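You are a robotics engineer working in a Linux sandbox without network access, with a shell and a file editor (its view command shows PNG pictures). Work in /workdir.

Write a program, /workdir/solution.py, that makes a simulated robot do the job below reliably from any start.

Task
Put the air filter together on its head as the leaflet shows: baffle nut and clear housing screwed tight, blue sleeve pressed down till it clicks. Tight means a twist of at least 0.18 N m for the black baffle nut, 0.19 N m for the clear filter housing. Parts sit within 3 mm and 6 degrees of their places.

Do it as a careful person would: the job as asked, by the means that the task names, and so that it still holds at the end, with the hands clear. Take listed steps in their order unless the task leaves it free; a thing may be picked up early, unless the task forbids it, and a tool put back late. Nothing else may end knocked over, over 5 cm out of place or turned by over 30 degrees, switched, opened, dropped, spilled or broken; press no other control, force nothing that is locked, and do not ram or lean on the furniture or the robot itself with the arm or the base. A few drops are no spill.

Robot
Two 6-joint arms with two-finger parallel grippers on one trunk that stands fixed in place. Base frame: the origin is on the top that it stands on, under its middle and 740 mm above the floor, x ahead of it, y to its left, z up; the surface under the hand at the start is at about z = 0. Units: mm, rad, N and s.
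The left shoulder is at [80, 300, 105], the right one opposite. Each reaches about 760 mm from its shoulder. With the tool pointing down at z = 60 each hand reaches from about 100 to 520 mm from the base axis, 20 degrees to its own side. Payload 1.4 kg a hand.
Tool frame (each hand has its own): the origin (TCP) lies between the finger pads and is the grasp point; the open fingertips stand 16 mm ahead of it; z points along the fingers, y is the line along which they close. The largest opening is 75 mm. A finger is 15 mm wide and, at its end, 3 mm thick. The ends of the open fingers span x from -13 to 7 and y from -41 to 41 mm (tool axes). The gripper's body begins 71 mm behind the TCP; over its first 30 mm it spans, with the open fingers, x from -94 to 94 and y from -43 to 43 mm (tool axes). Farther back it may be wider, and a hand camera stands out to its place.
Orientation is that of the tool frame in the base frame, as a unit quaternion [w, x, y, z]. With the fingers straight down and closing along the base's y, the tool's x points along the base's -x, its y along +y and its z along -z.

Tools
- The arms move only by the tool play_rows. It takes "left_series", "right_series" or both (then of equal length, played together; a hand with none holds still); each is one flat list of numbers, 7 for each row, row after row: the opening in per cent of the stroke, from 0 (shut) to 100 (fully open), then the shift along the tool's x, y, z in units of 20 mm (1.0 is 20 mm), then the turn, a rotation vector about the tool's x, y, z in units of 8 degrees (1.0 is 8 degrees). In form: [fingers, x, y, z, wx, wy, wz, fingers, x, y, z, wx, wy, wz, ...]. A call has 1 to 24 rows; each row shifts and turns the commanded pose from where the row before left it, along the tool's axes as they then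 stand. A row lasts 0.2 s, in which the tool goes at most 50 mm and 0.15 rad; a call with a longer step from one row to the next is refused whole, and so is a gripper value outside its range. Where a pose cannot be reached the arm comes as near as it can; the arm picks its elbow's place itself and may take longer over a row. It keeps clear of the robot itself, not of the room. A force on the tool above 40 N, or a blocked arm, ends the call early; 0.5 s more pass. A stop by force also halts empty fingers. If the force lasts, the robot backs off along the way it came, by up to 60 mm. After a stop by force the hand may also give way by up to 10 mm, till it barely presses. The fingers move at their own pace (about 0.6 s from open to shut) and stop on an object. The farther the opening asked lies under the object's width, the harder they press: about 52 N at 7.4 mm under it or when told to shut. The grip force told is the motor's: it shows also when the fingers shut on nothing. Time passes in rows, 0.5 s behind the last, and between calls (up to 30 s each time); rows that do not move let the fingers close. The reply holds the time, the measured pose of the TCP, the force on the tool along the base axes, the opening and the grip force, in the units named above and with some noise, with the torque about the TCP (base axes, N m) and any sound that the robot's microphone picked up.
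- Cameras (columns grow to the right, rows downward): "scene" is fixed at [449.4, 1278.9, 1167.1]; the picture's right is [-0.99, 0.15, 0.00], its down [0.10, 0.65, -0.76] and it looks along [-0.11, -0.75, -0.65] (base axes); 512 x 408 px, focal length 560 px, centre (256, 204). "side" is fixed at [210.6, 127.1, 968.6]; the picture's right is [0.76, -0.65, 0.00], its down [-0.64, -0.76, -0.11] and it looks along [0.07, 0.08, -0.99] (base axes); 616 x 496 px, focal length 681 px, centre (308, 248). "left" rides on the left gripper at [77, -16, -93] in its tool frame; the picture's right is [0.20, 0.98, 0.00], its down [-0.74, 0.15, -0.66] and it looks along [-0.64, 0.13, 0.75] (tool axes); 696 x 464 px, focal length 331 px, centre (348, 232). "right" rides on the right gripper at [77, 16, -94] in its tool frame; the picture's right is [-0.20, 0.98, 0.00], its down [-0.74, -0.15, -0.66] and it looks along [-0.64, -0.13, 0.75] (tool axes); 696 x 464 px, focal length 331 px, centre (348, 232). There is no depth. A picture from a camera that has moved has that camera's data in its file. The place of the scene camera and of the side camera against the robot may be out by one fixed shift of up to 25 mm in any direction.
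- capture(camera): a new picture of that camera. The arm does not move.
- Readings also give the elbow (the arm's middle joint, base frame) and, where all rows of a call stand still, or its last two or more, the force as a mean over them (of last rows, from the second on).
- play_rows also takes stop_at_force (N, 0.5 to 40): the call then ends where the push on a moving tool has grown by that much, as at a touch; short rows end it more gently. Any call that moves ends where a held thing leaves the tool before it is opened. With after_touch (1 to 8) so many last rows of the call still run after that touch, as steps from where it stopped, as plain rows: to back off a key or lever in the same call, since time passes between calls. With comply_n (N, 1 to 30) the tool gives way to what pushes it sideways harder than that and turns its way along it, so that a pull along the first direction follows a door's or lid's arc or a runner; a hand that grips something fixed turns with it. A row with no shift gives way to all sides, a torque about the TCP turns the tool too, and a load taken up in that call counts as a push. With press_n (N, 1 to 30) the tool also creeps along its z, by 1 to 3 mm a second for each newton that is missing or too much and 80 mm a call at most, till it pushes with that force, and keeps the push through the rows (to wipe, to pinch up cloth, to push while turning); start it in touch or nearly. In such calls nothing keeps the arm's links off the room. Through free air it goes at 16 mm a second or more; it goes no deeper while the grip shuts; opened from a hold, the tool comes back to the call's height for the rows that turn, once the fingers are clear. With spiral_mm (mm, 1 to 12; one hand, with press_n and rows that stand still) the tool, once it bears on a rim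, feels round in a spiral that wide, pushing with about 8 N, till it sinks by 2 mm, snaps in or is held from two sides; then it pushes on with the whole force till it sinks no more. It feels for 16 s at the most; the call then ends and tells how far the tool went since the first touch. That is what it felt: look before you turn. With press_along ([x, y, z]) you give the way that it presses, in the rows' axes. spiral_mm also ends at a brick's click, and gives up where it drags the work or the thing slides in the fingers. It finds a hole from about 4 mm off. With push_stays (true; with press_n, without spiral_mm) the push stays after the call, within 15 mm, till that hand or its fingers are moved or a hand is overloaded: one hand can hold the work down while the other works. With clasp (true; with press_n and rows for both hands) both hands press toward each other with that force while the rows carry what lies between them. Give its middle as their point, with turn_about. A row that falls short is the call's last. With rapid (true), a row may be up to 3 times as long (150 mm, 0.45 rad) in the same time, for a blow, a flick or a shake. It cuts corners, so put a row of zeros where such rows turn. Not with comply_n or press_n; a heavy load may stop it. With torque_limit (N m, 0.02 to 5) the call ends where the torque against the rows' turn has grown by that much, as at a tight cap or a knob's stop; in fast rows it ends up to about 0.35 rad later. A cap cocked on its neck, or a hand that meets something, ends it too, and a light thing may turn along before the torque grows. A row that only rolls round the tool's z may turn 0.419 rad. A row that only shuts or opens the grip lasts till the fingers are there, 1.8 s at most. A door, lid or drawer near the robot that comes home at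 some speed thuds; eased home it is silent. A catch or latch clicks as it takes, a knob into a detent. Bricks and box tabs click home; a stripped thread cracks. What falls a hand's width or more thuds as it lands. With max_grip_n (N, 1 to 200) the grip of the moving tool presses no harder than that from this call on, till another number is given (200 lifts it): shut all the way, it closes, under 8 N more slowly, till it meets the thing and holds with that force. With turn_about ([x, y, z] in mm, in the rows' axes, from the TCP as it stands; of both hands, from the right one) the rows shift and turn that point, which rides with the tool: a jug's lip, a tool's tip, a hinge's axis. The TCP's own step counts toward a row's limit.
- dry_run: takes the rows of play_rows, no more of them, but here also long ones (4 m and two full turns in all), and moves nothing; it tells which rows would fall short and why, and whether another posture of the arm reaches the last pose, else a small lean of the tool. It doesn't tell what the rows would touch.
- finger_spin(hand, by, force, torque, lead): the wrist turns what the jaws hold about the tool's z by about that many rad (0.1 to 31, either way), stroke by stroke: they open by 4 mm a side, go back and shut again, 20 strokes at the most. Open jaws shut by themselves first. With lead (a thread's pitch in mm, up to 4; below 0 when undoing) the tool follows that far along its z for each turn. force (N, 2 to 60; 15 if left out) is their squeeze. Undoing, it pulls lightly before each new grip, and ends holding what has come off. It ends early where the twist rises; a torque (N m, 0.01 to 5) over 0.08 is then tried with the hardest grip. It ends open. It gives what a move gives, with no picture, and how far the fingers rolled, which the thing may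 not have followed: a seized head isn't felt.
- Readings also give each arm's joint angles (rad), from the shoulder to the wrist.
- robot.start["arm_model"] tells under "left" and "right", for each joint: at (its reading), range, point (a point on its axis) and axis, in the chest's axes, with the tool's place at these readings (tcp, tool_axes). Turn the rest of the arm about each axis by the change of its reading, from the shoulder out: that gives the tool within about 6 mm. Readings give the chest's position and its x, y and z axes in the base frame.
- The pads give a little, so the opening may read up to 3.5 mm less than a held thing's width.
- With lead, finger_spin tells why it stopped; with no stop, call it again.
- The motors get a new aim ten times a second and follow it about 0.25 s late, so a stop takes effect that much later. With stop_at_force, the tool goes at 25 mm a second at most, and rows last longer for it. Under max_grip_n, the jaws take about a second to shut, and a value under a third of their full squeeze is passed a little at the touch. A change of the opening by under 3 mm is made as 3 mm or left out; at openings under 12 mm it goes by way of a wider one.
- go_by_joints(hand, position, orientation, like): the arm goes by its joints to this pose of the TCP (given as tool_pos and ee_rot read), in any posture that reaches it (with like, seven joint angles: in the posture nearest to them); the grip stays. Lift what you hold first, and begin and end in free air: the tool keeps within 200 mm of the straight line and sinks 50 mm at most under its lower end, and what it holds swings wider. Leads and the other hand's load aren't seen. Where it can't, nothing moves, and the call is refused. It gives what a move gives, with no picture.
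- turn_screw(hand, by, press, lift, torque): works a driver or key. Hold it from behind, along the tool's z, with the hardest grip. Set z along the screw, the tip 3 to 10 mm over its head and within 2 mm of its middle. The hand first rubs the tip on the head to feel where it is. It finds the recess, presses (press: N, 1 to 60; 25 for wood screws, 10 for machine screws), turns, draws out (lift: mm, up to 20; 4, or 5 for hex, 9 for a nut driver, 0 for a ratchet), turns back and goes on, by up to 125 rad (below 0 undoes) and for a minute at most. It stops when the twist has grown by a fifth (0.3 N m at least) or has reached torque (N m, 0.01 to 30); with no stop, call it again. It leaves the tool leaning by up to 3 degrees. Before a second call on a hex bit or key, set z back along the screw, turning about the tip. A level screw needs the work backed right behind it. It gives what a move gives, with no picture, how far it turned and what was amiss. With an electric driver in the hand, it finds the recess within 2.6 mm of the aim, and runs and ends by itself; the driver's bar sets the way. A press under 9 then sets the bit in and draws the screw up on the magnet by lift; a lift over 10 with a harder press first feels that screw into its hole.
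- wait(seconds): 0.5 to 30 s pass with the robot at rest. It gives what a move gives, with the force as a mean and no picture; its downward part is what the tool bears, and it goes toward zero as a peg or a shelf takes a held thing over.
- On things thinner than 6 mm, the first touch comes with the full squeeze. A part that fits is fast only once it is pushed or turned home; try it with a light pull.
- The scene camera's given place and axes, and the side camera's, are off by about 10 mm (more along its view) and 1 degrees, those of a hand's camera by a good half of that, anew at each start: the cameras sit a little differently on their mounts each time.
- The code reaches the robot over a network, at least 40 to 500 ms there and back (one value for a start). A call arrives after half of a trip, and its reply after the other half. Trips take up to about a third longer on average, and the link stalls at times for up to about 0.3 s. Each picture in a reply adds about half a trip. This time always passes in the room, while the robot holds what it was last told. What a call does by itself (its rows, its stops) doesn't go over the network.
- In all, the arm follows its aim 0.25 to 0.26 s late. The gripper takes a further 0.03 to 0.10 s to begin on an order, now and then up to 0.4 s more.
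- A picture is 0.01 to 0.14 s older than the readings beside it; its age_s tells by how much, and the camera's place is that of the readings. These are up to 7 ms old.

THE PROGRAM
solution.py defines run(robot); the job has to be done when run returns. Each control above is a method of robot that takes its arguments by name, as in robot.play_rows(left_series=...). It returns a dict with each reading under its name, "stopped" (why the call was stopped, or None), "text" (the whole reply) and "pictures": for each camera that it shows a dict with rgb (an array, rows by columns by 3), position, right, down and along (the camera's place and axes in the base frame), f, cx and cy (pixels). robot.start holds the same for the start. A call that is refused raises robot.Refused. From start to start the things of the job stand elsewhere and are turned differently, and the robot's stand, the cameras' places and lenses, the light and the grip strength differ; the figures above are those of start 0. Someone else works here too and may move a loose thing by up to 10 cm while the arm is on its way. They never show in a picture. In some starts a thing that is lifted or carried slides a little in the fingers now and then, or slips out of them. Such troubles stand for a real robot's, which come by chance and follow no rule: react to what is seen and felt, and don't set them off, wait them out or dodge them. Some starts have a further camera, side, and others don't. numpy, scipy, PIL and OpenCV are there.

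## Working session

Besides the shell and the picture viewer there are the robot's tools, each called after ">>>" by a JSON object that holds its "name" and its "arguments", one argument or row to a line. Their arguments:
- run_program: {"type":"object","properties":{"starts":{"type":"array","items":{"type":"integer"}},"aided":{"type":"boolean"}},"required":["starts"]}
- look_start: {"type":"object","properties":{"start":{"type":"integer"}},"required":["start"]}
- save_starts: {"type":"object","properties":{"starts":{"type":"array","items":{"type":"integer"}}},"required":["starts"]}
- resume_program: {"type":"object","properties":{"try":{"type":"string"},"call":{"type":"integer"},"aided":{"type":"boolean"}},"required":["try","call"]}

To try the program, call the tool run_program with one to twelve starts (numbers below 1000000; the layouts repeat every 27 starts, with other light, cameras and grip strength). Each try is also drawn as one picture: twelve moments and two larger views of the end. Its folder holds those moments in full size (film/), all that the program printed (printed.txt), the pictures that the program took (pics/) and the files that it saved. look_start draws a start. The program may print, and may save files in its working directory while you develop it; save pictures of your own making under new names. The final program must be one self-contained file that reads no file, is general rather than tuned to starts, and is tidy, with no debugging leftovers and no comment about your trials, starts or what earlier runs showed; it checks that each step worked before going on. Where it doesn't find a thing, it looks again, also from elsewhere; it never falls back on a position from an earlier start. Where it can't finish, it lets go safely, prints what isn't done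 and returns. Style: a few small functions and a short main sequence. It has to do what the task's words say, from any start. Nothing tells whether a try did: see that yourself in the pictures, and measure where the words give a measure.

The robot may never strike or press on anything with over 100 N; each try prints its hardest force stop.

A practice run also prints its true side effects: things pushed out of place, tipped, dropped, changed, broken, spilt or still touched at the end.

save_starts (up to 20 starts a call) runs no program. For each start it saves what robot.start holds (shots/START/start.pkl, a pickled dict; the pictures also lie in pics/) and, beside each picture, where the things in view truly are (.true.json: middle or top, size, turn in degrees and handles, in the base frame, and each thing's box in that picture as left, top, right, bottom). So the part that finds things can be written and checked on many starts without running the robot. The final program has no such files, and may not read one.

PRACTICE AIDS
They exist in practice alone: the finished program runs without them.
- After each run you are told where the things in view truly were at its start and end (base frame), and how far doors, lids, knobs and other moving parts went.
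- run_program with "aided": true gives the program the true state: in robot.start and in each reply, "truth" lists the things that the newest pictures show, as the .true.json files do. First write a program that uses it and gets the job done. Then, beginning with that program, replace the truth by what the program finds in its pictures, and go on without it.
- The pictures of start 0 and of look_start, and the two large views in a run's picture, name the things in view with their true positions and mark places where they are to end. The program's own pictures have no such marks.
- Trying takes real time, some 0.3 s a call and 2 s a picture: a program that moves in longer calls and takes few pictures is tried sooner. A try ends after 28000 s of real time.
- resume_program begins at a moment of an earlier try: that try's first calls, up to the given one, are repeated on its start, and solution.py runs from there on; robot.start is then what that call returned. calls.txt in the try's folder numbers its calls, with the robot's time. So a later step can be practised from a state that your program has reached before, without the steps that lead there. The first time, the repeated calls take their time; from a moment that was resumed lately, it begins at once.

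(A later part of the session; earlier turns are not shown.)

```bash
cd /workdir && cat src/a_geom.py src/c_things.py src/h_arm.py
```

```text
"""Assemble the air filter: swirl ring, element, baffle nut, housing, guard sleeve.

Lengths are in mm, angles in rad, poses are 4 x 4 matrices. A part's frame has its origin in the middle of the face
that goes down on the head and z along its axis. The fixture's frame stands on the table under the stud.
"""
import copy
import functools
import itertools
from collections import namedtuple

import cv2
import numpy as np
from scipy.spatial.transform import Rotation

DEG = np.pi / 180
X, Y, Z = np.eye(3)


# ---------------------------------------------------------------- geometry

def unit(v):
    return v / np.maximum(np.linalg.norm(v, axis=-1, keepdims=True), 1e-9)


def pose(shift=(0, 0, 0), turn=(0, 0, 0)):
    """The pose with this origin and rotation vector; both may be stacks."""
    shift, turn = np.broadcast_arrays(np.asarray(shift, float), np.asarray(turn, float))
    T = np.zeros(shift.shape[:-1] + (4, 4))
    T[..., :3, :3] = Rotation.from_rotvec(turn.reshape(-1, 3).copy()).as_matrix().reshape(T[..., :3, :3].shape)
    T[..., :3, 3], T[..., 3, 3] = shift, 1
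    return T


def frame(origin, z, x):
    """The pose with this origin and z axis, and its x axis as near to x as can be."""
    z = unit(np.asarray(z, float))
    y = unit(np.cross(z, x))
    T = np.eye(4)
    T[:3] = np.column_stack([np.cross(y, z), y, z, origin])
    return T


def inv(T):
    return np.linalg.inv(T)


def place(T, points):
    origin = T[..., None, :3, 3] if T.ndim > 2 else T[:3, 3]
    return np.asarray(points, float) @ np.swapaxes(T[..., :3, :3], -1, -2) + origin


def turn_of(T):
    return Rotation.from_matrix(T[..., :3, :3]).as_rotvec()


def twist(T):
    return np.concatenate([T[..., :3, 3], turn_of(T)], -1)


def twisted(x):
    return pose(x[..., :3], x[..., 3:])


def spread(shift, turn):
    """The covariance of a pose that may be off by so much."""
    return np.diag(np.r_[np.ones(3) * shift, np.ones(3) * turn] ** 2)


def raised(T, height):
    return pose(np.multiply.outer(height, Z)) @ T


def angle(a, b):
    return float(np.arccos(np.clip(unit(a) @ unit(b), -1, 1)))


def grid(*axes):
    return np.array(list(itertools.product(*axes)), float)


def backed(T, distance):
    return T @ pose(-np.multiply.outer(distance, Z))


# ---------------------------------------------------------------- the things of the job

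WORKPLACE = np.array([330., 100, 0])


class Part:
    """A body of revolution. solids are cylinders (radius, low, high); sides are its profiles and rims its round
    edges, both as (radius, z). It is gripped at the height hold. stages tells how high its lower face stands when it
    is clear of the stack, about to touch its guide, caught by that guide, and seated."""
    boxes = ()

    def __init__(self, name, hold, stages, rests, colour, solids, sides, rims):
        self.name, self.hold, self.colour = name, hold, np.float32(colour)
        self.last_seen, self.setbacks = WORKPLACE, 0
        self.entry, self.touch, self.caught, self.seat = stages
        self.solids, self.sides, self.rims = solids, sides, rims
        self.radius, self.height = solids[0][0], solids[-1][2]
        self.hull = np.concatenate([circle(r, z, r / 2.5)[:, 0] for r, *ends in solids for z in ends])
        ways = {'upright': np.eye(4), 'lying': frame((-self.height / 2, 0, self.radius), X, -Z),
                'flipped': frame(self.height * Z, -Z, X)}
        self.rests = [ways[rest] for rest in rests]

    def outline(self, eye):
        step = self.radius / 9
        lines = np.concatenate([circle(r, z, step) for r, z in self.rims] + [flanks(p, eye, step) for p in self.sides])
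        return lines[~hidden(lines[:, 0], eye, cylinders=self.solids)]

    def balls(self, T):
        """Small balls that fill the part's shape at this pose."""
        rims = [circle(r - 4, z, 12)[:, 0] for r, low, high in self.solids if r > 4
                for z in np.linspace(low + 4, high - 4, 2 + high // 30)]
        return balls(place(T, np.concatenate(rims)), 4)


RING = Part('swirl ring', hold=3, stages=(124, 109, 98, 66), rests=['upright'],
            colour=[(0.82, -0.24, 0.3), (0.35, 0.09, 0.13)], solids=[(16.5, 0, 10)],
            sides=[], rims=[(12.15, 10), (6.3, 10)])
ELEMENT = Part('filter element', hold=20, stages=(124, 109, 98, 76), rests=['upright', 'lying'],
               colour=[(0.35, 0.03, -0.34), (0.55, 0.12, 0.2)], solids=[(13, 0, 32)],
               sides=[[(13, 0), (13, 32)]], rims=[(13, 0.3), (13, 31.7), (6.3, 31.8), (6.3, 0.2)])
NUT = Part('baffle nut', hold=2.5, stages=(125, 116.5, 116, 108), rests=['upright', 'lying', 'flipped'],
           colour=[(-0.28, -0.23, 0.3), (0.4, 0.08, 0.1)], solids=[(15.7, 0, 9), (14, 9, 12)],
           sides=[[(15.7, 0), (15.7, 9)]], rims=[(15.7, 0), (15.7, 9), (14, 12), (3.2, 12), (3.2, 0)])
HOUSING = Part('filter housing', hold=55, stages=(131, 64, 82, 56), rests=['lying', 'upright'],
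               colour=[(0.6, -0.31, 0.32), (0.6, 0.09, 0.11)],
               solids=[(23.4, 0, 77), (12, 77, 86), (5.5, 86, 93), (3.1, 93, 100)],
               sides=[[(23.4, 0), (23.4, 77), (19.5, 81.5), (13, 86), (6, 88)], [(6.3, 88), (6.3, 93.4)],
                      [(3.1, 93.4), (3.1, 100)]],
               rims=[(23.5, 0), (20.3, 0), (23.5, 8.8), (3.1, 100)])
SLEEVE = Part('guard sleeve', hold=50, stages=(166, 80, 66, 56), rests=['upright', 'lying'],
              colour=[(-0.15, -0.5, 0.7), (0.9, 0.2, 0.22)], solids=[(27.3, 0, 62)],
              sides=[[(27.3, 0), (27.3, 62)]], rims=[(27.3, 0), (27.3, 62), (23.9, 62), (23.9, 0)])
PARTS = RING, ELEMENT, NUT, HOUSING, SLEEVE
STUD_TOP, COLLAR = 114, 8.8
SNUG, TIGHT = 0.12, 0.3


class Fixture:
    """The filter head in its plywood cradle, with the parts that are mounted on it so far."""
    name, radius, rests = 'filter head', 55, [np.eye(4)]
    colour = np.float32([(0.72, -0.2, 0.08), (0.35, 0.07, 0.13)])
    boxes = [((-70, -50, 0), (70, 50, 18)), ((-27, -27, 0), (27, 27, 56)), ((-32, 28, 0), (32, 46, 40.5)),
             ((-32, -46, 0), (32, -28, 40.5)), ((-52, -8, 28), (52, 8, 44))]
    hull = np.concatenate([grid(*zip(*box)) for box in boxes])
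    edges = np.concatenate(
        [rectangle((-70, -50), (70, 50), 18, 4), rectangle((-26.8, -26.8), (26.8, 26.8), 56, 3), circle(19.4, 66.2, 3),
         rectangle((-32, 28), (32, 46), 40.5, 5), rectangle((-32, -46), (32, -28), 40.5, 5)]
        + [circle(3.5, 18, 2.5, centre) for centre in grid((-58, 58), (-38, 38))])

    def __init__(self):
        self.mounted = ()

    @property
    def solids(self):
        own = [(19.5, 56, 66), (5.85, 66, 107), (3, 107, STUD_TOP)]
        return own + [(r, low + part.seat, high + part.seat) for part in self.mounted for r, low, high in part.solids]

    def outline(self, eye):
        lines = np.concatenate([self.edges, flanks([(5.85, 66), (5.85, 104)], eye, 2)])
        return lines[~hidden(lines[:, 0], eye, self.boxes, self.solids)]


FIXTURE = Fixture()


def on_head(part, is_there):
    FIXTURE.mounted = PARTS[:PARTS.index(part) + bool(is_there)]


# ---------------------------------------------------------------- a gripper as its own camera sees it

# The right hand mirrors the left. FINGER_EDGES are the left one's, in tool axes, with y from the finger's pad.
SIDES = {'left': 1, 'right': -1}
MOUNTS = {hand: frame((77.5, -16.2 * side, -93.25), (-0.643, 0.133 * side, 0.754), (0.2025 * side, 0.979, 0))
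          for hand, side in SIDES.items()}
FINGER_EDGES = {
    -1: np.array([(-51.7, 2.4, -36.5), (-17.3, 0, 1.7), (-4.3, 0, 15.8), (6.8, 0, 15.8), (6.1, 2.9, 15.8),
                  (6.6, 7.5, -11.5), (6.6, 25.1, -53.4), (6.4, 25.3, -58.9)]),
    1: np.array([(-50.0, 2.2, -34.3), (-16.9, 0, 2.2), (-4.5, 0, 15.8), (6.8, 0, 15.8), (6.5, 2.7, 15.1),
                 (6.6, 7.3, -11.1), (6.5, 22.9, -47.9), (5.8, 23.7, -62.6)])}
CARRIAGE = grid((-90, 8), (-64, 64), (-100, -60))


def finger_corners(hand, opening):
    return [(edge + opening / 2 * Y) * [1, side * SIDES[hand], 1] for side, edge in FINGER_EDGES.items()]


def finger_outline(hand, opening):
    lines = []
    for corners in finger_corners(hand, opening):
        outward = np.sign(corners[-1, 1]) * Y
        outs = (-X - outward, Z - X - outward, Z - outward, X + Z, X + Z + outward, X + Z + outward, X + outward)
        lines += [segment(a, b, out) for a, b, out in zip(corners, corners[1:], outs)]
    return np.concatenate(lines)


def fit_mount(picture, hand, opening):
    """The hand camera's pose in the tool frame, from where it sees the fingers, and the fit's quality."""
    view, outline = View(picture, MOUNTS[hand]), finger_outline(hand, opening)
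    shifts = pose(grid(*[np.arange(-18, 19, 3)] * 3))
    at, normal = view.trace(shifts, outline)
    level = np.log(view.smooth.mean(2) + 10)
    seen = view.sample(view.free, at + 5 * normal) * view.sample(view.free, at - 5 * normal)
    contrast = np.clip(view.sample(level, at + 5 * normal) - view.sample(level, at - 5 * normal), -0.5, 0.5)
    best = shifts[np.argmax((contrast * seen).sum(1) / np.maximum(seen.sum(1), 60))]
    fit = view.fit(best, lambda eye: outline, np.eye(4), spread(8, 0.5 * DEG), (10, 8, 6, 4, 3, 2, 2), unit(np.ones(3)))
    return inv(fit.pose) @ view.camera, fit.share


def hand_view(picture, hand, tool, mount, opening):
    """The view of a hand camera, with the fingers and their carriage masked."""
    view = View(picture, tool @ mount)
    for corners in finger_corners(hand, opening):
        root = corners[-1] * [1, 1, 0] - 62 * Z
        view.cover(tool, np.vstack([corners[:6], corners[5] * [1, 1, 0] - 20 * Z]))
        view.cover(tool, np.vstack([corners[[0, 5, 6, 7]], root, corners[0] - [25, 0, 25]]))
    view.cover(tool, CARRIAGE)
    return view


# ---------------------------------------------------------------- driving an arm

class Trouble(Exception):
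    """A step did not work."""


class Arm:
    """One arm, moved in true poses. places maps each thing on the table to its pose; both arms share it."""

    def __init__(self, robot, hand, places):
        self.robot, self.hand, self.places, self.belief = robot, hand, places, Belief(hand)
        self.reading, self.aperture, self.load, self.other = robot.start, 75, None, None
        self.walls, self.sounds = [], ''

    @property
    def read(self):
        w, *xyz = self.reading[self.hand + '_ee_rot']
        turn = Rotation.from_quat([*xyz, w]).as_rotvec()
        return posture_for(self.hand, pose(self.reading[self.hand + '_tool_pos'], turn))

    @property
    def posture(self):
        return self.read + self.belief.error(self.belief.x, self.read)

    @property
    def tool(self):
        return tool_at(self.hand, self.posture)

    @property
    def opening(self):
        return self.reading[self.hand + '_opening']

    def as_read(self, postures):
        return postures - self.belief.error(self.belief.x, postures)

    def slack(self, postures):
        return slack(postures - self.belief.x[OFFSET])

    def where(self, slot):
        return self.belief.thing(slot, self.belief.x, self.read)

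    def bodies(self, without=None):
        """All that the arm must keep clear of."""
        upper, fore, _, _, tool = links(self.other.hand, self.other.posture)
        arm = [(ARM_FOOT, pose(BASES[self.other.hand])), (ARM_LINK, upper), (ARM_LINK, fore), (ARM_HAND, tool)]
        return MAST + self.walls + arm + [(thing, T) for thing, T in self.places.items() if thing is not without]

    def carried(self):
        own = tool_balls(self.hand, self.opening)
        return own if self.load is None else np.vstack([own, self.load.balls(inv(self.tool) @ self.where(HELD))])

    def play(self, steps, **options):
        """Play steps of the tool (shift and turn in its own axes); returns why it stopped early, if it did."""
        rows = np.column_stack([np.full(len(steps), self.aperture / 0.75), np.divide(steps, [20] * 3 + [8 * DEG] * 3)])
        for first in range(0, len(rows), 24):
            before, options[self.hand + '_series'] = self.read, rows[first:first + 24].ravel().tolist()
            self.reading = self.robot.play_rows(**options)
            self.belief.moved(self.read - before)
            trace(self, 'play_rows', options)  #DEV
            stopped = self.reading['stopped']
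            self.sounds += str(self.reading.get('heard', ''))
            if self.load and (self.opening < 2 * self.load.radius - 8 or 'left the tool' in (stopped or '')):
                self.load.last_seen, self.load = self.tool[:3, 3], None
                raise Trouble('it slipped out of the fingers')
            if "robot's body" in self.reading['text']:
                raise Trouble('the trunk is in the way')
            if stopped:
                return stopped

    def follow(self, postures, pace=35, **options):
        """Go through these true postures, at so many mm a row."""
        q = np.vstack([self.read, self.as_read(postures)])
        q = np.vstack([q[0], through(q, -(-60 // len(postures)))])
        T = tool_at(self.hand, q)
        steps = twist(inv(T[:-1]) @ T[1:])
        effort = np.maximum(np.linalg.norm(steps[:, :3], axis=1), 300 * np.linalg.norm(steps[:, 3:], axis=1)) / pace
        rows = np.r_[0, np.cumsum(effort + 1e-9)]
        marks = np.linspace(0, rows[-1], int(rows[-1]) + 2)
        T = tool_at(self.hand, np.column_stack([np.interp(marks, rows, joint) for joint in q.T]))
        return self.play(twist(inv(T[:-1]) @ T[1:]), **options)

    def slide(self, goal, pace=15):
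        """Go straight to a true pose of the tool."""
        start = self.tool
        if self.follow(posture_for(self.hand, start @ twisted(SHARES[:, None] * twist(inv(start) @ goal))), pace):
            raise Trouble('the hand met something')

    def settle(self, goal, within=1.0):
        """Go straight to a true pose, and make up for what the soft joints leave."""
        for _ in range(3):
            if np.linalg.norm(twist(inv(self.tool) @ goal) * [1, 1, 1, 60, 60, 60]) > within:
                self.slide(goal)

    def travel(self, goal):
        """Go to a true posture by a free way."""
        corners, shortfall = route(self.hand, self.posture, goal, self.carried(), self.bodies())
        note('travel', self.hand, goal, len(corners), 'short %.0f' % shortfall)  #DEV
        if shortfall > 22:
            raise Trouble('there is no free way')
        if self.follow(corners[1:]):
            raise Trouble('the arm was stopped on its way')

    def way_out(self, posture):
        """The freest short way from a posture: back along the fingers, upward, or up from the shoulder."""
        tool = tool_at(self.hand, posture)
        lines = posture_for(self.hand, np.array([backed(tool, 80 * SHARES), raised(tool, 80 * SHARES)]))
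        ways = np.vstack([lines, [posture - np.outer(0.25 * SHARES, np.eye(6)[1])]])
        room = clearance(self.hand, ways, self.carried(), self.bodies() + [TABLE])
        merit = np.minimum(room, 20).mean(1) + room.min(1) + 300 * np.minimum(self.slack(ways).min(1), 0)
        note('way out', merit, room.min(1))  #DEV
        return ways[merit.argmax()]

    def withdraw(self):
        self.follow(self.way_out(self.posture), 20)

    def pressing(self, force):
        """The options of a call that presses straight down, or with a force below zero pulls straight up."""
        ahead = tool_at(self.hand, self.as_read(posture_for(self.hand, raised(self.tool, -20 * np.sign(force)))))
        way = (inv(tool_at(self.hand, self.read)) @ ahead)[:3, 3]
        return {'press_n': abs(force), 'press_along': unit(way).tolist()}

    def press(self, force, rows, **options):
        return self.play(np.zeros((rows, 6)), **self.pressing(force), **options)

    def grip(self, aperture, force=60):
        self.aperture, self.load = aperture, None
        self.play(np.zeros((1, 6)), max_grip_n=force)

    def picture(self):
        _CALLS[0] += 1  #DEV
        return spy(self, self.robot.capture(camera=self.hand))['pictures'][self.hand]  #DEV
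        return self.robot.capture(camera=self.hand)['pictures'][self.hand]

    def look(self):
        view = hand_view(self.picture(), self.hand, self.tool, self.belief.mount, self.opening)
        view.read = self.read
        return self.corrected(view)

    def corrected(self, view):
        """The view, with its camera where the arm now believes it to have been."""
        view.camera = self.belief.camera(self.belief.x, view.read)
        return view
```

```bash
cd /workdir && cat src/i_plan.py src/f_route.py src/d_find.py; cat tools/devhooks.py; cat resume.txt
```

```text
# ---------------------------------------------------------------- choosing grasps
# The fingers close across a part's axis. A grasp has a spin about that axis, and a tilt of the fingers against it.

TILTS = np.array([0, 7, 15, 22, 30, 37, 45, 55, 65, 77, 90, 103, 115, 125, 135]) * DEG
TILTS = np.r_[TILTS, -TILTS[1:]]
SPINS = np.arange(0, 360, 12) * DEG
HOVER, DRAG, FIRST_TURN = 85, 90, 1.0
Move = namedtuple('Move', 'merit arm tilt spin spot')


def spun(T, spin):
    return T @ pose(turn=np.multiply.outer(spin, Z))


def grasp_of(part, tilt):
    """The tool's pose in the part's frame; a flat part is held by the very tips of the fingers."""
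    tilt = np.asarray(tilt, float)[..., None]
    if part.height < 20:
        hold = np.where(np.cos(tilt) < 0, part.height - part.hold, part.hold)
        pad = (1 + 5 * np.sin(tilt) * np.sign(np.cos(tilt))) * X + 16 * Z
    else:
        hold, pad = part.hold, 8 * Z - X
    return pose(hold * Z, -tilt * Y) @ DOWN @ pose(-pad)


def gape(part):
    return min(2 * part.radius + 18, 75)


def merits(arm, part, ways, shut=False):
    """How good each of these ways (rows of tool poses) is for the hand; -inf where it cannot be gone."""
    q, own = posture_for(arm.hand, ways), tool_balls(arm.hand, 0 if shut else gape(part))
    ease = arm.slack(q).min(-1)
    heights = ways[..., 2, :3] @ own[:, :3].T + ways[..., 2, 3:] - own[:, 3]
    above = (heights + np.where(own[:, 2] > -20, 20, 0)).min((-1, -2))
    merit, fit = np.full(ease.shape, -np.inf), (ease > 0.04) & (heights.min((-1, -2)) > 0.3) & (above > 3)
    if fit.any():
        room = np.minimum(clearance(arm.hand, q[fit], own, arm.bodies(part)).min(-1), above[fit])
        cost = 12 / np.clip(room, 1, 20) + 0.1 / np.minimum(ease[fit], 0.25) + 0.1 * np.abs(q[fit][:, 0, 5])
        merit[fit] = np.where(room > 3, -cost - 4 * np.abs(ways[fit][:, 0, 2, 1]), -np.inf)
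    return merit


def tools_at(T, grasps):
    """The tool's poses for a part at T, by grasp and by spin."""
    return spun(T, SPINS) @ grasps[:, None]


def reach_merits(arm, part, T, grasps):
    """By grasp and spin: how good it is to come along the fingers to a part at T, and to see it meanwhile."""
    tools = tools_at(T, grasps)
    line = place(tools, 16 * Z + np.outer(SHARES[:6], arm.belief.mount[:3, 3] - 16 * Z))
    view = np.minimum.reduce([gap(place(inv(B), line), body).min(-1) for body, B in arm.bodies(part)])
    return merits(arm, part, backed(tools[:, :, None], np.array([0, 30, HOVER]))) - np.clip(10 - view, 0, 15) / 4


def head_merits(arm, part, grasps):
    """By grasp and spin: how good it is to see the held part, to lower it onto the head and to start its thread."""
    steep = unit((grasps @ arm.belief.mount)[:, :3, 3])[:, 2:]
    unseen = 20 * np.maximum(0.6 - steep, 0) * (not part.sides)
    stops = [(part.entry + 3, 0), ((part.entry + part.seat) / 2, 0), (part.seat, 0)]
    stops += [(part.seat, -FIRST_TURN / 2), (part.seat, -FIRST_TURN)] * (part is NUT)
    ways = [tools_at(spun(raised(arm.places[FIXTURE], z), turn), grasps) for z, turn in stops]
    return merits(arm, part, np.stack(ways, 2)) - unseen


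def best_move(arm, part, take, put, spot=None):
    """The best tilt for taking and putting; after setbacks, chance has a growing say."""
    take = take - part.setbacks / 4 * np.add.outer(*(RANDOM.exponential(size=n) for n in take.shape))
    total = take.max(1) + put.max(1) - 0.6 * np.abs(TILTS)
    k = total.argmax()
    return Move(total[k], arm, TILTS[k], SPINS[take[k].argmax()], spot)


def free_spots(arm, part):
    """Poses, in random order, at which the part could rest well within the arm's reach and clear of other things."""
    swing, out = RANDOM.uniform(-1.3, 0.7, 300) * SIDES[arm.hand], RANDOM.uniform(230, 480, 300)
    points = BASES[arm.hand] * [1, 1, 0] + np.column_stack([out * np.cos(swing), out * np.sin(swing), 0 * out])
    room = np.minimum.reduce([gap(place(inv(T), points + 30 * Z), body) for body, T in arm.bodies(part)])
    spots = on_table(points + np.outer(RANDOM.uniform(0, 2 * np.pi, 300), Z))
    free = spots[room > 35 + max(part.radius, part.height / 2)]
    return [spot @ rest for spot, rest in zip(free, itertools.cycle(part.rests))]


def plan_move(taker, part, arm):
    """How the taker can bring the part to the head, or else to a spot from where the arm can."""
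    grasps = grasp_of(part, TILTS)
    take, head = reach_merits(taker, part, arm.places[part], grasps), head_merits(arm, part, grasps)
    best = best_move(taker, part, take, head if taker is arm else head - np.inf)
    for tried, spot in enumerate(free_spots(arm, part)[:120] if take.max() > -np.inf else ()):
        if best.merit > -9 - tried / 10:
            break
        first = best_move(taker, part, take, reach_merits(taker, part, spot, grasps), spot)
        second = best_move(arm, part, reach_merits(arm, part, spot, grasps), head)
        best = max(best, first._replace(merit=first.merit + second.merit), key=lambda move: move.merit)
    return best


def pulls(part, T):
    """Where shut fingers can set in, and their shift, to rake a part from behind or to roll a lying one from above."""
    middle, hull, r = middle_of(part, T) * [1, 1, 0], place(T, part.hull), part.radius
    rakes = [(middle + way * (((hull - middle) @ way).min() - 12) + 6 * Z, DRAG * way)
             for way in spun(np.eye(4), SPINS)[:, :3, 1]]
    rolls = [(middle - 0.4 * r * way + (2 * r + 3) * Z, 2 * r * way) for way in np.cross(T[:3, 2], [Z, -Z])]
    return np.array(rakes + rolls * int(T[2, 2] == 0)).swapaxes(0, 1)


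def plan_drag(arm, part):
    """A pose of the shut fingers at the part, and the shift by which they pull it to a nearer or freer place."""
    T, fingers = arm.places[part], tool_balls(arm.hand, 0)
    starts, shifts = pulls(part, T)
    lanes = middle_of(part, T) + shifts[:, None] * np.r_[0, SHARES][:, None]
    room = np.minimum.reduce([gap(place(inv(B), lanes), body) for body, B in arm.bodies(part)]) - part.radius
    far = np.linalg.norm((lanes[:, -1] - BASES[arm.hand])[:, :2], axis=1)
    gain = np.minimum(room[:, -1], 60) - np.maximum(far - 450, 0) + RANDOM.normal(0, 2 * part.setbacks, len(far))
    leans = pose(turn=RANDOM.uniform((-1, -0.7, 0), (0.5, 0.7, 0), (600, 3)))
    hooks = backed(leans @ spun(DOWN, RANDOM.choice(4, 600) * np.pi / 2), 16)
    for k in [k for k in np.argsort(-gain) if room[k].min() >= min(5, room[k, 0])]:
        touches = frame(starts[k], Z, np.cross(shifts[k], Z)) @ hooks
        tools = pose([40 * Z, 0 * Z, shifts[k] / 2, shifts[k]]) @ touches[:, None]
        apart = (gap(place(inv(T) @ tools[:, :2], fingers[:, :3]), part) - fingers[:, 3]).min((1, 2)) > 1
        merit = np.where(apart, merits(arm, part, tools, shut=True), -np.inf)
        if merit.max() > -np.inf:
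            return touches[merit.argmax()], shifts[k]
    raise Trouble('it cannot be reached')


def plan_stroke(arm, part, T):
    """The tilt, first spin and length of the longest clockwise stroke on a part at T."""
    tilts = TILTS[np.abs(TILTS) < 50 * DEG]
    free = merits(arm, part, tools_at(T, grasp_of(part, tilts))[:, :, None]) > -6
    steps = np.cumprod([np.roll(free, k, 1) for k in range(len(SPINS))], 0).sum(0) - 1
    row, first = np.unravel_index(np.argmax(steps - 3 * np.abs(tilts)[:, None]), steps.shape)
    return tilts[row], SPINS[first], steps[row, first] * SPINS[1]


# ---------------------------------------------------------------- routes

HIGH = np.array([0, -0.05, 1.29, 1.48, np.pi / 2, 0])
ABOVE_PARTS = (Body([((-2000, -2000, -500), (2000, 2000, 45))], []), np.eye(4))
TABLE = (Body([((-2000, -2000, -500), (2000, 2000, 0))], []), np.eye(4))
RANDOM = np.random.default_rng(0)
SHARES = np.linspace(0.1, 1, 10)


def through(corners, steps):
    """Postures along straight legs in joint space; corners is (..., number of corners, 6)."""
    share = np.linspace(0, 1, steps + 1)[1:, None]
    legs = corners[..., :-1, None, :] * (1 - share) + corners[..., 1:, None, :] * share
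    return legs.reshape(corners.shape[:-2] + (-1, 6))


def route(hand, start, goal, carried, bodies, room=30):
    """The corners of a short way that keeps this much room (near its ends, what they leave), and its shortfall."""
    ends = np.array([start, goal])
    places = tool_at(hand, ends)[:, :3, 3]

    def shortfall(corners, steps):
        q = through(corners, steps)
        away = np.linalg.norm(tool_at(hand, q)[..., None, :3, 3] - places, axis=-1)
        misses = []
        for group in (bodies, [ABOVE_PARTS]):
            need = np.minimum((clearance(hand, ends, carried, group) - 3 + 0.2 * away).min(-1), room)
            misses.append((need - clearance(hand, q, carried, group)).max(-1))
        return np.maximum(np.maximum(*misses), 0)

    best = ends, shortfall(ends, 40)
    for wide in np.linspace(0.15, 1.3, 10):
        if best[1] == 0:
            break
        along = np.sort(RANDOM.uniform(-0.2, 1.2, (24, 2, 1)).clip(0, 1), 1)
        vias = start + along * (goal - start)
        vias[..., 1:4] += (HIGH - vias)[..., 1:4] * RANDOM.uniform(0.3, 1, (24, 2, 1)) * min(wide, 1)
        vias = np.clip(vias + RANDOM.normal(0, 0.25 * wide, vias.shape), *(LIMITS + [[0.1], [-0.1]]))
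        vias[..., 2] = np.maximum(vias[..., 2], KINK + 0.4)
        ways = np.concatenate([np.tile(start, (24, 1, 1)), vias, np.tile(goal, (24, 1, 1))], 1)
        way = ways[np.argmin(20 * shortfall(ways, 10) + np.abs(np.diff(ways, axis=1)).sum((1, 2)))]
        best = min(best, (way, shortfall(way, 25)), key=lambda found: found[1])
    return best


# ---------------------------------------------------------------- finding things on the table

Sighting = namedtuple('Sighting', 'score pose rest view')


def on_table(spots):
    """Poses from rows of x, y and turn about the vertical."""
    spots = np.asarray(spots, float)
    return pose(spots * [1, 1, 0], spots[..., 2:] * Z)


def is_round(thing, rest):
    return thing is not FIXTURE and rest[2, 2] != 0


def rest_of(part, T):
    return min(part.rests, key=lambda rest: abs(rest[2, 2] - T[2, 2]))


def middle_of(part, T):
    return place(T, part.solids[0][2] / 2 * Z)


def colour_peaks(view, likeness, thing, height, middle, reach):
    """The places within reach of the middle that show a patch of the thing's colour and size."""
    steps = np.arange(-reach - 3 * thing.radius, reach + 3 * thing.radius, 3)
    places = grid(middle[0] + steps, middle[1] + steps, [height])
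    chart = view.sample(likeness, view.project(np.eye(4), places)).reshape(len(steps), -1)
    size = thing.radius / 3
    chart = cv2.GaussianBlur(chart, (0, 0), 0.7 * size) - cv2.GaussianBlur(chart, (0, 0), 1.6 * size)
    peaks = np.flatnonzero((chart == cv2.dilate(chart, np.ones((2 * round(size) + 1,) * 2))) & (chart > 0.015))
    peaks = peaks[np.linalg.norm(places[peaks, :2] - middle[:2], axis=1) < reach]
    return places[peaks[np.argsort(-chart.flat[peaks])][:4]]


def colour_match(view, likeness, thing, T):
    """How well the thing's colour fills its outline at this pose, and stops there."""
    at, normal = view.trace(T, thing.outline(view.eye(T)))
    seen = view.sample(view.free, at) > 0
    wall = 5 * view.f / np.linalg.norm(view.eye(T)) if thing is HOUSING else 1.5
    around = view.patch(T, thing.hull, 8) & ~view.patch(T, thing.hull, 3) & (view.free > 0)
    if seen.mean() < 0.5 or not around.any():
        return 0
    inner = np.maximum(*(view.sample(likeness, (at - depth * normal)[seen]) for depth in (1.5, wall)))
    return np.percentile(inner, 70) * (1 - likeness[around].mean()) ** 2


def belied(view, T):
    """Whether the housing's brass drain would be in view at this pose, at a place that is not yellow at all."""
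    drain = np.outer(np.arange(89, 98, 2), Z) + 3 * unit(view.eye(T) * [1, 1, 0])
    at = view.project(T, drain[~hidden(drain, view.eye(T), cylinders=HOUSING.solids[:2])])
    blue = view.sample(view.contrast, at)[view.sample(view.free, at) > 0, 2] if len(at) else ()
    return len(blue) > 2 and min(blue) > 0.1


def best_fit(view, thing, rest, spot, turns):
    """The best fit of a thing that rests near the spot, turned about the vertical by about one of the turns."""
    step = max(thing.radius, 18) / 7
    across = np.arange(-5, 6) * step
    along = np.arange(-11, 12) * step if thing is HOUSING and not is_round(thing, rest) else across
    poses = on_table(grid(spot[:1], spot[1:2], turns))[:, None] @ on_table(grid(along, across, [0])) @ rest
    blur = int(np.clip(0.5 * step * view.f / np.linalg.norm(spot - view.camera[:3, 3]), 1, 4))
    merit = np.ravel([view.agreement(P, thing.outline(view.eye(P[len(P) // 2]))[::3], blur) for P in poses])
    poses, fits = poses.reshape(-1, 4, 4), []
    for _ in range(min(len(turns), 3)):
        T = poses[merit.argmax()]
        merit[np.linalg.norm(place(poses, thing.hull[:1])[:, 0] - place(T, thing.hull[0]), axis=1) < 2.5 * step] = -1
        fits.append(view.fit(T, thing.outline, T, spread(12, 4 * DEG), (4 * blur, 3 * blur, 2 * blur, 3, 2, 2)))
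    if thing is HOUSING:
        ways = [np.eye(4)] + [frame(77 * Z, -Z, X)] * (len(turns) > 3)
        others = [backed(fit.pose @ way, shift) for fit in fits for way in ways for shift in (-COLLAR, 0, COLLAR)]
        fits += [view.fit(T, thing.outline, T, spread(6, 4 * DEG), (5, 3, 2, 2)) for T in others]
        fits = [fit._replace(share=fit.share / 2) if belied(view, fit.pose) else fit for fit in fits]
    return max(fits, key=lambda fit: (fit.share - 0.3) * fit.samples)


def find(view, thing, rest, reach=520, middle=WORKPLACE):
    """The best sighting of a thing that rests on the table in the given way."""
    likeness, best = view.likeness(thing.colour), Sighting(0, None, rest, view)
    turns = np.arange(0, 1 if is_round(thing, rest) else 360 if thing is HOUSING else 180, 7.5) * DEG
    for peak in colour_peaks(view, likeness, thing, place(rest, thing.hull)[:, 2].mean(), middle, reach):
        fit = best_fit(view, thing, rest, peak, turns)
        score = fit.share * np.sqrt(colour_match(view, likeness, thing, fit.pose))
        if score > best.score:
            best = Sighting(score, fit.pose, rest, view)
    return best


def confirm(view, part, T):
    """A sighting of the part by its outline alone, close to where it is thought to rest."""
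    rest = rest_of(part, T)
    spot = T @ inv(rest)
    turns = np.arctan2(spot[1, 0], spot[0, 0]) + np.array([0] if is_round(part, rest) else [-0.1, 0, 0.1])
    fit = best_fit(view, part, rest, spot[:3, 3], turns)
    return Sighting(fit.share, fit.pose, rest, view)


def right_way_round(view, T):
    """A sighting of the nut at about T, or there end for end; the place of its bore in its outline tells which."""
    sightings = []
    for way in (T, T @ NUT.rests[-1]):
        tries = pose(grid(*[np.arange(-6, 6.1, 0.5)] * 2, [0])) @ way
        best = tries[view.agreement(tries, NUT.outline(view.eye(way))).argmax()]
        fit = view.fit(best, NUT.outline, best, spread(1, 0.3 * DEG if T[2, 2] else 3 * DEG), (3, 2, 2))
        bore = circle(2.9, NUT.height * (view.eye(way)[2] > 0), 0.5)
        sightings.append(Sighting(fit.share + view.agreement(fit.pose, bore), fit.pose, rest_of(NUT, way), view))
        note('  side', way[:3, 2], '%.2f %.2f' % (fit.share, sightings[-1].score)); sketch(view, NUT, best, fit)  #DEV
    return max(sightings, key=lambda s: s.score)


LEAFLET_COLOUR = np.float32([(0.78, -0.21, 0.26), (0.35, 0.08, 0.09)])
LEAFLET_FACE = frame((0, -96.5, 0), (0, -265, 134), X)
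LEAFLET_EDGES = rectangle((-210, 0), (210, 297), 0, 25)


def find_leaflet(views):
    """The pose on the table at which the leaflet's pale face best fits all the views."""
    views = [(view, view.likeness(LEAFLET_COLOUR)) for view in views]
    spots = grid(np.arange(150, 800, 35), np.arange(-450, 600, 35), np.arange(0, 360, 10) * DEG)
    for gap, step in ((28, 12), (12, 4), (5, 0)):
        faces, merit = on_table(spots) @ LEAFLET_FACE, np.zeros(len(spots))
        edges = LEAFLET_EDGES[::2 if gap > 20 else 1]
        for view, likeness in views:
            inner, outer = (view.project(faces, edges[:, 0] + way * gap * edges[:, 2]) for way in (-1, 1))
            contrast = (view.sample(likeness, inner) - view.sample(likeness, outer) - 0.1)
            seen = view.sample(view.free, inner) * view.sample(view.free, outer)
            merit += (contrast * seen).mean(1) * (place(inv(faces), view.camera[None, :3, 3])[:, 0, 2] > 0)
        best = spots[np.argsort(-merit)[:4]]
        spots = (best[:, None] + grid(*[range(-2, 3)] * 3) * [step, step, step / 4 * DEG]).reshape(-1, 3)
    return on_table(best[0])

import pickle as _pk, os as _os, time as _time
np.set_printoptions(precision=2, suppress=True, linewidth=200)
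_NOW = [0]; _LOG = [None]; _N = [0]; _CALLS = [0]
def note(*a):
    if _LOG[0] is None: _LOG[0] = open('log.txt', 'w')
    print(*a, file=_LOG[0], flush=True)
def trace(arm, control, arguments):
    _CALLS[0] += 1
    r, h = arm.reading, arm.hand; T = arm.tool
    opts = ' '.join(f'{k}={np.round(v, 2)}' for k, v in arguments.items() if 'series' not in k and k not in ('hand', 'press_along', 'turn_about'))
    n = sum(len(v) // 7 for k, v in arguments.items() if 'series' in k)
    extra = {k: v for k, v in r.items() if k not in ('t', 'text', 'stopped', 'pictures', 'truth') and not k.startswith(('left_', 'right_', 'chest')) and 'joints allow' not in k}
    held = ''
    if arm.load is not None and FIXTURE in arm.places and arm.belief.P[HEAD, HEAD].any():
        rel = inv(arm.where(HEAD)) @ arm.where(HELD)
        if np.hypot(*rel[:2, 3]) < 30: held = 'rel %s' % rel[:3, 3].round(1)
    note(f'#{_CALLS[0]} t={r["t"]:.0f} {h[0]} {control[:6]}{n} {opts}', T[:3, 3].round(1), held, 'F', *r[h + '_force'], 'M', *r[h + '_moment'], 'op', r[h + '_opening'], r[h + '_finger_force'], (r['stopped'] or '')[:110], extra or '')
    spy(arm, r)
    if control != 'play_rows':
        note('   TEXT', ' | '.join(l for l in r['text'].split('\n') if not l.startswith(('left_', 'right_', 'chest', 't:')) and 'joints allow' not in l))
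def sketch(view, thing, prior, fit):
    _os.makedirs('fits', exist_ok=True)
    im = cv2.resize(view.rgb.astype(np.uint8), None, fx=2, fy=2, interpolation=cv2.INTER_CUBIC)
    for T, c in ((prior, (255, 0, 255)), (fit.pose, (0, 255, 0))):
        uv = view.project(T, thing.outline(view.eye(T))[:, 0])
        for u, f in zip(uv, view.sample(view.free, uv)):
            if np.abs(u).max() < 3000: cv2.circle(im, tuple(int(round(2 * k + .5)) for k in u), 1, c if f else (255, 0, 0), -1 if c[1] else 1) if c[1] else cv2.circle(im, tuple(int(round(2 * k + .5)) for k in u), 0, c, -1)
    name = f'fits/{_CALLS[0]:03d}_{_N[0]:03d}_{thing.name.split()[-1]}'; _N[0] += 1
    cv2.imwrite(name + '.jpg', im[..., ::-1], [1, 90])
    _pk.dump(dict(rgb=view.rgb.astype(np.uint8), f=view.f, camera=view.camera, free=np.packbits(view.free), prior=prior, pose=fit.pose, share=fit.share), open(name + '.pkl', 'wb')) if KEEP[0] else None
KEEP = [True]
def keep(view, part, s):
    if _CALLS[0] < 27: return
    _os.makedirs('fits', exist_ok=True)
    _pk.dump(dict(rgb=view.rgb.astype(np.uint8), f=view.f, camera=view.camera, free=np.packbits(view.free), known=np.packbits(view.known | (view.free > 9)), prior=s.pose, pose=s.pose, share=s.score), open(f'fits/{_CALLS[0]:03d}_sight_{part.name.split()[-1]}.pkl', 'wb'))
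_TRUE = {}
def spy(arm, reply):
    for t in reply.get('truth') or ():
        if arm.load is None and FIXTURE.mounted and t['name'].endswith(FIXTURE.mounted[-1].name) and t['name'] in _TRUE and (_TRUE[t['name']]['centre'], _TRUE[t['name']]['tilt']) != (t['centre'], t['tilt']): note('    NOW', t['name'], t['centre'], 'tilt', t['tilt'])
        _TRUE[t['name']] = t
        if arm.load is not None and t['name'].endswith(arm.load.name) and FIXTURE.mounted:
            stud = [v for k, v in _TRUE.items() if k.endswith(FIXTURE.mounted[-1].name)]
            d = np.array(t['centre']) - np.array(stud[0]['centre']) * [1, 1, 0]
            held = arm.where(HELD); b = place(held, arm.load.height / 2 * Z) - arm.where(HEAD)[:3, 3]
            if np.hypot(*d[:2]) < 30: note('    TRUTH middle', d, 'tilt', t['tilt'], 'believed', b.round(1), 'tilt %.1f' % (angle(held[:3, 2], Z) / DEG), 'lower face', (held[:3, 3] - arm.where(HEAD)[:3, 3]).round(1))
    return reply
def _things(): return {t.name if hasattr(t, 'name') else 'leaflet': t for t in (*PARTS, FIXTURE, LEAFLET)}
def checkpoint(tag, left, **more):
    names = {id(t): n for n, t in _things().items()}
    arms = [dict(belief=a.belief.__dict__, aperture=a.aperture, load=a.load and a.load.name, **{k: v for k, v in a.__dict__.items() if k in ('awake',)}) for a in (left, left.other)]
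    _pk.dump(dict(arms=arms, places={names[id(t)]: T for t, T in left.places.items()}, mounted=[p.name for p in FIXTURE.mounted], calls=_CALLS[0], now=_NOW[0], more=more), open(f'ck_{tag}.pkl', 'wb'))
    note('CHECKPOINT', tag, 'call', _CALLS[0])
def restore(path, left):
    d, things = _pk.load(open(path, 'rb')), _things()
    left.places.update({things[n]: T for n, T in d['places'].items()})
    _NOW[0] = d.get('now', len(d['mounted'])); FIXTURE.mounted = tuple(things[n] for n in d['mounted']); _CALLS[0] = d['calls']
    for a, s in zip((left, left.other), d['arms']):
        a.belief.__dict__.update(s.pop('belief')); a.load = things.get(s.pop('load')); a.__dict__.update(s)
    stand = left.places[LEAFLET] @ inv(LEAFLET_FACE); left.other.walls = [(WALL, stand @ pose(max(200, place(inv(stand), BASES['right'])[1] + 110) * Y))]
    return d['more']
def resumed(left, to_do):
    if left.robot.start['t'] > 1 and _os.path.exists('/workdir/resume.txt'):
        path, *code = min(open('/workdir/resume.txt').read().strip().split('\n\n'), key=lambda b: abs(float((b.split('#t=') + ['0'])[1].split()[0]) - left.robot.start['t'])).split('\n'); restore(path, left); del to_do[:_NOW[0]]; exec('\n'.join(code), dict(globals(), left=left, to_do=to_do)); return True
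/workdir/runs/030_start282/ck_done_ring.pkl
del left.places[ELEMENT]; ELEMENT.last_seen = left.tool[:3, 3]; left.aperture = 0; del to_do[1:] #t=133

/workdir/runs/030_start284/ck_done_ring.pkl
del left.places[ELEMENT]; ELEMENT.last_seen = left.tool[:3, 3]; left.aperture = 0; del to_do[1:] #t=172

/workdir/runs/030_start289/ck_done_nut.pkl
del left.places[HOUSING]; HOUSING.last_seen = left.tool[:3, 3]; left.aperture = 0; del to_do[1:] #t=506

/workdir/runs/038_start1005/ck_done_nut.pkl
del left.places[HOUSING]; HOUSING.last_seen = left.tool[:3, 3]; left.aperture = 0; del to_do[1:] #t=363
```

```bash
cd /workdir && cat src/e_kin.py; grep -n "WALL" -r tools/*.py | head; cat tools/build.py
```

```text
# ---------------------------------------------------------------- kinematics and collision model
# A posture is the six joint angles of either arm; all functions take stacks of them.

BASES = {hand: np.array([60., 300 * side, 105]) for hand, side in SIDES.items()}
LIMITS = np.array([(-2.58, -1.535, 0.035, -1.535, 0.035, -2.059), (2.58, 2.059, 3.054, 1.535, 3.106, 2.059)])
SHOULDER, UPPER_ARM, FOREARM, WRIST, KINK, TOOL = 20, 264, 252.3, 74, 0.2402, np.array([44, 0, 166.2])
DOWN = np.diag([-1., 1, -1, 1])


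def hinge(shift, axis, turn):
    """Poses shifted so far and turned about the coordinate axis 0, 1 or 2."""
    T = np.tile(pose(shift), np.shape(turn) + (1, 1))
    i, j = (axis + 1) % 3, (axis + 2) % 3
    T[..., i, i] = T[..., j, j] = np.cos(turn)
    T[..., j, i], T[..., i, j] = np.sin(turn), -np.sin(turn)
    return T


def links(hand, q):
    """The poses of the upper arm, the forearm, the wrist, the hand before its roll and the tool."""
    q = np.moveaxis(q, -1, 0)
    upper = hinge(BASES[hand], 2, -q[0]) @ hinge(SHOULDER * X, 1, q[1])
    fore = upper @ hinge(UPPER_ARM * Z, 1, q[2] - KINK)
    wrist = fore @ hinge(FOREARM * Z, 1, q[3] + KINK)
    neck = wrist @ hinge(WRIST * Z, 0, np.pi / 2 - q[4])
    return upper, fore, wrist, neck, neck @ hinge(0 * Z, 2, -q[5]) @ pose(TOOL)


def tool_at(hand, q):
    return links(hand, q)[-1]


def corner_angle(a, b, opposite):
    return np.arccos(np.clip((a ** 2 + b ** 2 - opposite ** 2) / (2 * a * b), -1, 1))


def posture_for(hand, T):
    """The posture for a tool pose; out of reach, the elbow is stretched beyond its limit."""
    w = T[..., :3, 3] - T[..., :3, :3] @ TOOL - BASES[hand]
    swing = -np.arctan2(w[..., 1], w[..., 0])
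    M = hinge(0 * Z, 2, swing) @ T
    pitch = np.arctan2(M[..., 0, 2], M[..., 2, 2]) % (2 * np.pi)
    out, up = np.hypot(w[..., 0], w[..., 1]) - SHOULDER - WRIST * np.sin(pitch), w[..., 2] - WRIST * np.cos(pitch)
    far = np.hypot(out, up)
    lift = np.arctan2(out, up) - corner_angle(UPPER_ARM, far, FOREARM)
    bend = np.pi + KINK - corner_angle(UPPER_ARM, FOREARM, far)
    return np.stack([swing, lift, bend, pitch - lift - bend, np.arccos(np.clip(-M[..., 1, 2], -1, 1)),
                     -np.arctan2(M[..., 1, 0], M[..., 1, 1])], -1)


def slack(q):
    """How far the posture is from a joint's limit or a stretched elbow."""
    return np.minimum(np.minimum(q - LIMITS[0], LIMITS[1] - q).min(-1), (q[..., 2] - KINK - 0.15) / 3)


def balls(points, radius):
    return np.column_stack([points, np.full(len(points), radius)])


FINGER_BALLS = np.array([(-3, 1.5, 14, 2), (5, 1.5, 14, 2), (-14, 2, 2, 2), (4, 3, 0, 3), (-8, 4, -12, 4),
                         (-26, 4, -12, 3), (2, 7, -22, 5), (-38, 6, -26, 4), (-18, 8, -30, 7), (-1, 11, -38, 8),
                         (-50, 9, -42, 7), (-25, 13, -50, 11), (-4, 14, -55, 11), (-50, 14, -58, 11),
                         (-74, 12, -60, 10)])
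HAND_BALLS = np.vstack([balls(grid((-79, -55, -31, -7), (-29, 0, 29), [-86]), 17),
                        balls(grid([-44], [0], (-120, -155)), 34),
                        [(10, -8, -125, 14), (35, -12, -120, 12), (60, -15, -114, 12), (88, -18, -106, 22)]])
LINK_BALLS = [balls(np.outer(np.linspace(90, UPPER_ARM, 5), Z), 40), balls(np.outer(np.linspace(0, FOREARM, 7), Z), 36),
              balls(np.outer([0, WRIST / 2], Z), 40), balls([(0, 0, 0), (-58, 0, 0)], 38)]


def tool_balls(hand, opening):
    fingers = FINGER_BALLS + [0, opening / 2, 0, 0]
    return np.vstack([fingers, fingers * [1, -1, 1, 1], HAND_BALLS * [1, SIDES[hand], 1, 1]])


def gap(points, body):
    """The signed distance of points from a body's boxes and its cylinders round z."""
    def beyond(axis, low, high):
        return np.abs(points[..., axis] - (low + high) / 2) - (high - low) / 2

    radial, gaps = np.hypot(points[..., 0], points[..., 1]), []
    sides = [[beyond(k, low[k], high[k]) for k in range(3)] for low, high in body.boxes]
    sides += [[radial - r, beyond(2, low, high)] for r, low, high in body.solids]
    for side in sides:
        gaps.append(np.sqrt(sum(np.maximum(s, 0) ** 2 for s in side)) + np.minimum(np.maximum.reduce(side), 0))
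    return np.minimum.reduce(gaps)


def pieces(body):
    """The corners of each of a body's boxes and the rims of each of its cylinders."""
    rims = [np.vstack([circle(r, z, 10)[:, 0] for z in ends]) for r, *ends in body.solids]
    return [grid(*zip(*box)) for box in body.boxes] + rims


Body = namedtuple('Body', 'boxes solids')
LEAFLET = Body(boxes=(((-214, -4, -10), (214, 301, 4)),), solids=())
WALL = Body([((-2000, 0, 0), (2000, 1000, 2000))], [])
MAST = [(Body([], [(52, 0, 50), (42, 50, 105)]), np.eye(4)), (Body([], [(25, 0, 800)]), frame(90 * Z, (-1, 0, 3), X))]
ARM_FOOT, ARM_LINK = Body([((-40, -104, -105), (40, 104, -101))], [(50, -105, 45)]), Body([], [(38, 0, UPPER_ARM)])
ARM_HAND = Body([((-96, -64, -100), (10, 64, 16)), ((-140, -45, -270), (-5, 45, -100)),
                 ((-5, -36, -135), (105, 36, -88))], [])


def clearance(hand, q, carried, bodies):
    """The least room between the arm, with these balls on its tool, and the bodies or its own upper arm."""
    frames, sets = links(hand, q), LINK_BALLS + [carried]
    points = np.concatenate([place(T, s[:, :3]) for T, s in zip(frames, sets)], -2)
    radii = np.concatenate(sets)[:, 3]
    own = np.minimum(gap(place(inv(frames[0]) @ frames[-1], carried[:, :3]), ARM_LINK),
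                     gap(points[..., -len(carried):, :] - BASES[hand], ARM_FOOT)) - carried[:, 3]
    return np.minimum.reduce([(gap(place(inv(T), points), body) - radii).min(-1) for body, T in bodies] + [own.min(-1)])
tools/devhooks.py:60:    stand = left.places[LEAFLET] @ inv(LEAFLET_FACE); left.other.walls = [(WALL, stand @ pose(max(200, place(inv(stand), BASES['right'])[1] + 110) * Y))]
tools/lib.py:51:    stand=places[LEAFLET]@inv(LEAFLET_FACE); b.walls=[(WALL, stand @ pose(max(200, place(inv(stand), BASES['right'])[1] + 110) * Y))]
import sys,glob
dev='final' not in sys.argv
parts=[open(f).read() for f in sorted(glob.glob('/workdir/src/[a-y]_*.py'))]
extra=[a for a in sys.argv[1:] if a.endswith('.py')]
s=''.join(parts)+(open('/workdir/tools/devhooks.py').read() if dev else '')+''.join(open(f).read() for f in (extra or ['/workdir/src/z_main.py']))
if dev: s=s.replace('        wake(left)\n        survey(left)\n','        fresh and wake(left)\n        fresh and survey(left)\n')
if not dev: s=''.join(l for l in s.splitlines(True) if '#DEV' not in l)
open('/workdir/solution.py','w').write(s); compile(s,'solution.py','exec'); print(len(s.splitlines()),'lines')
```

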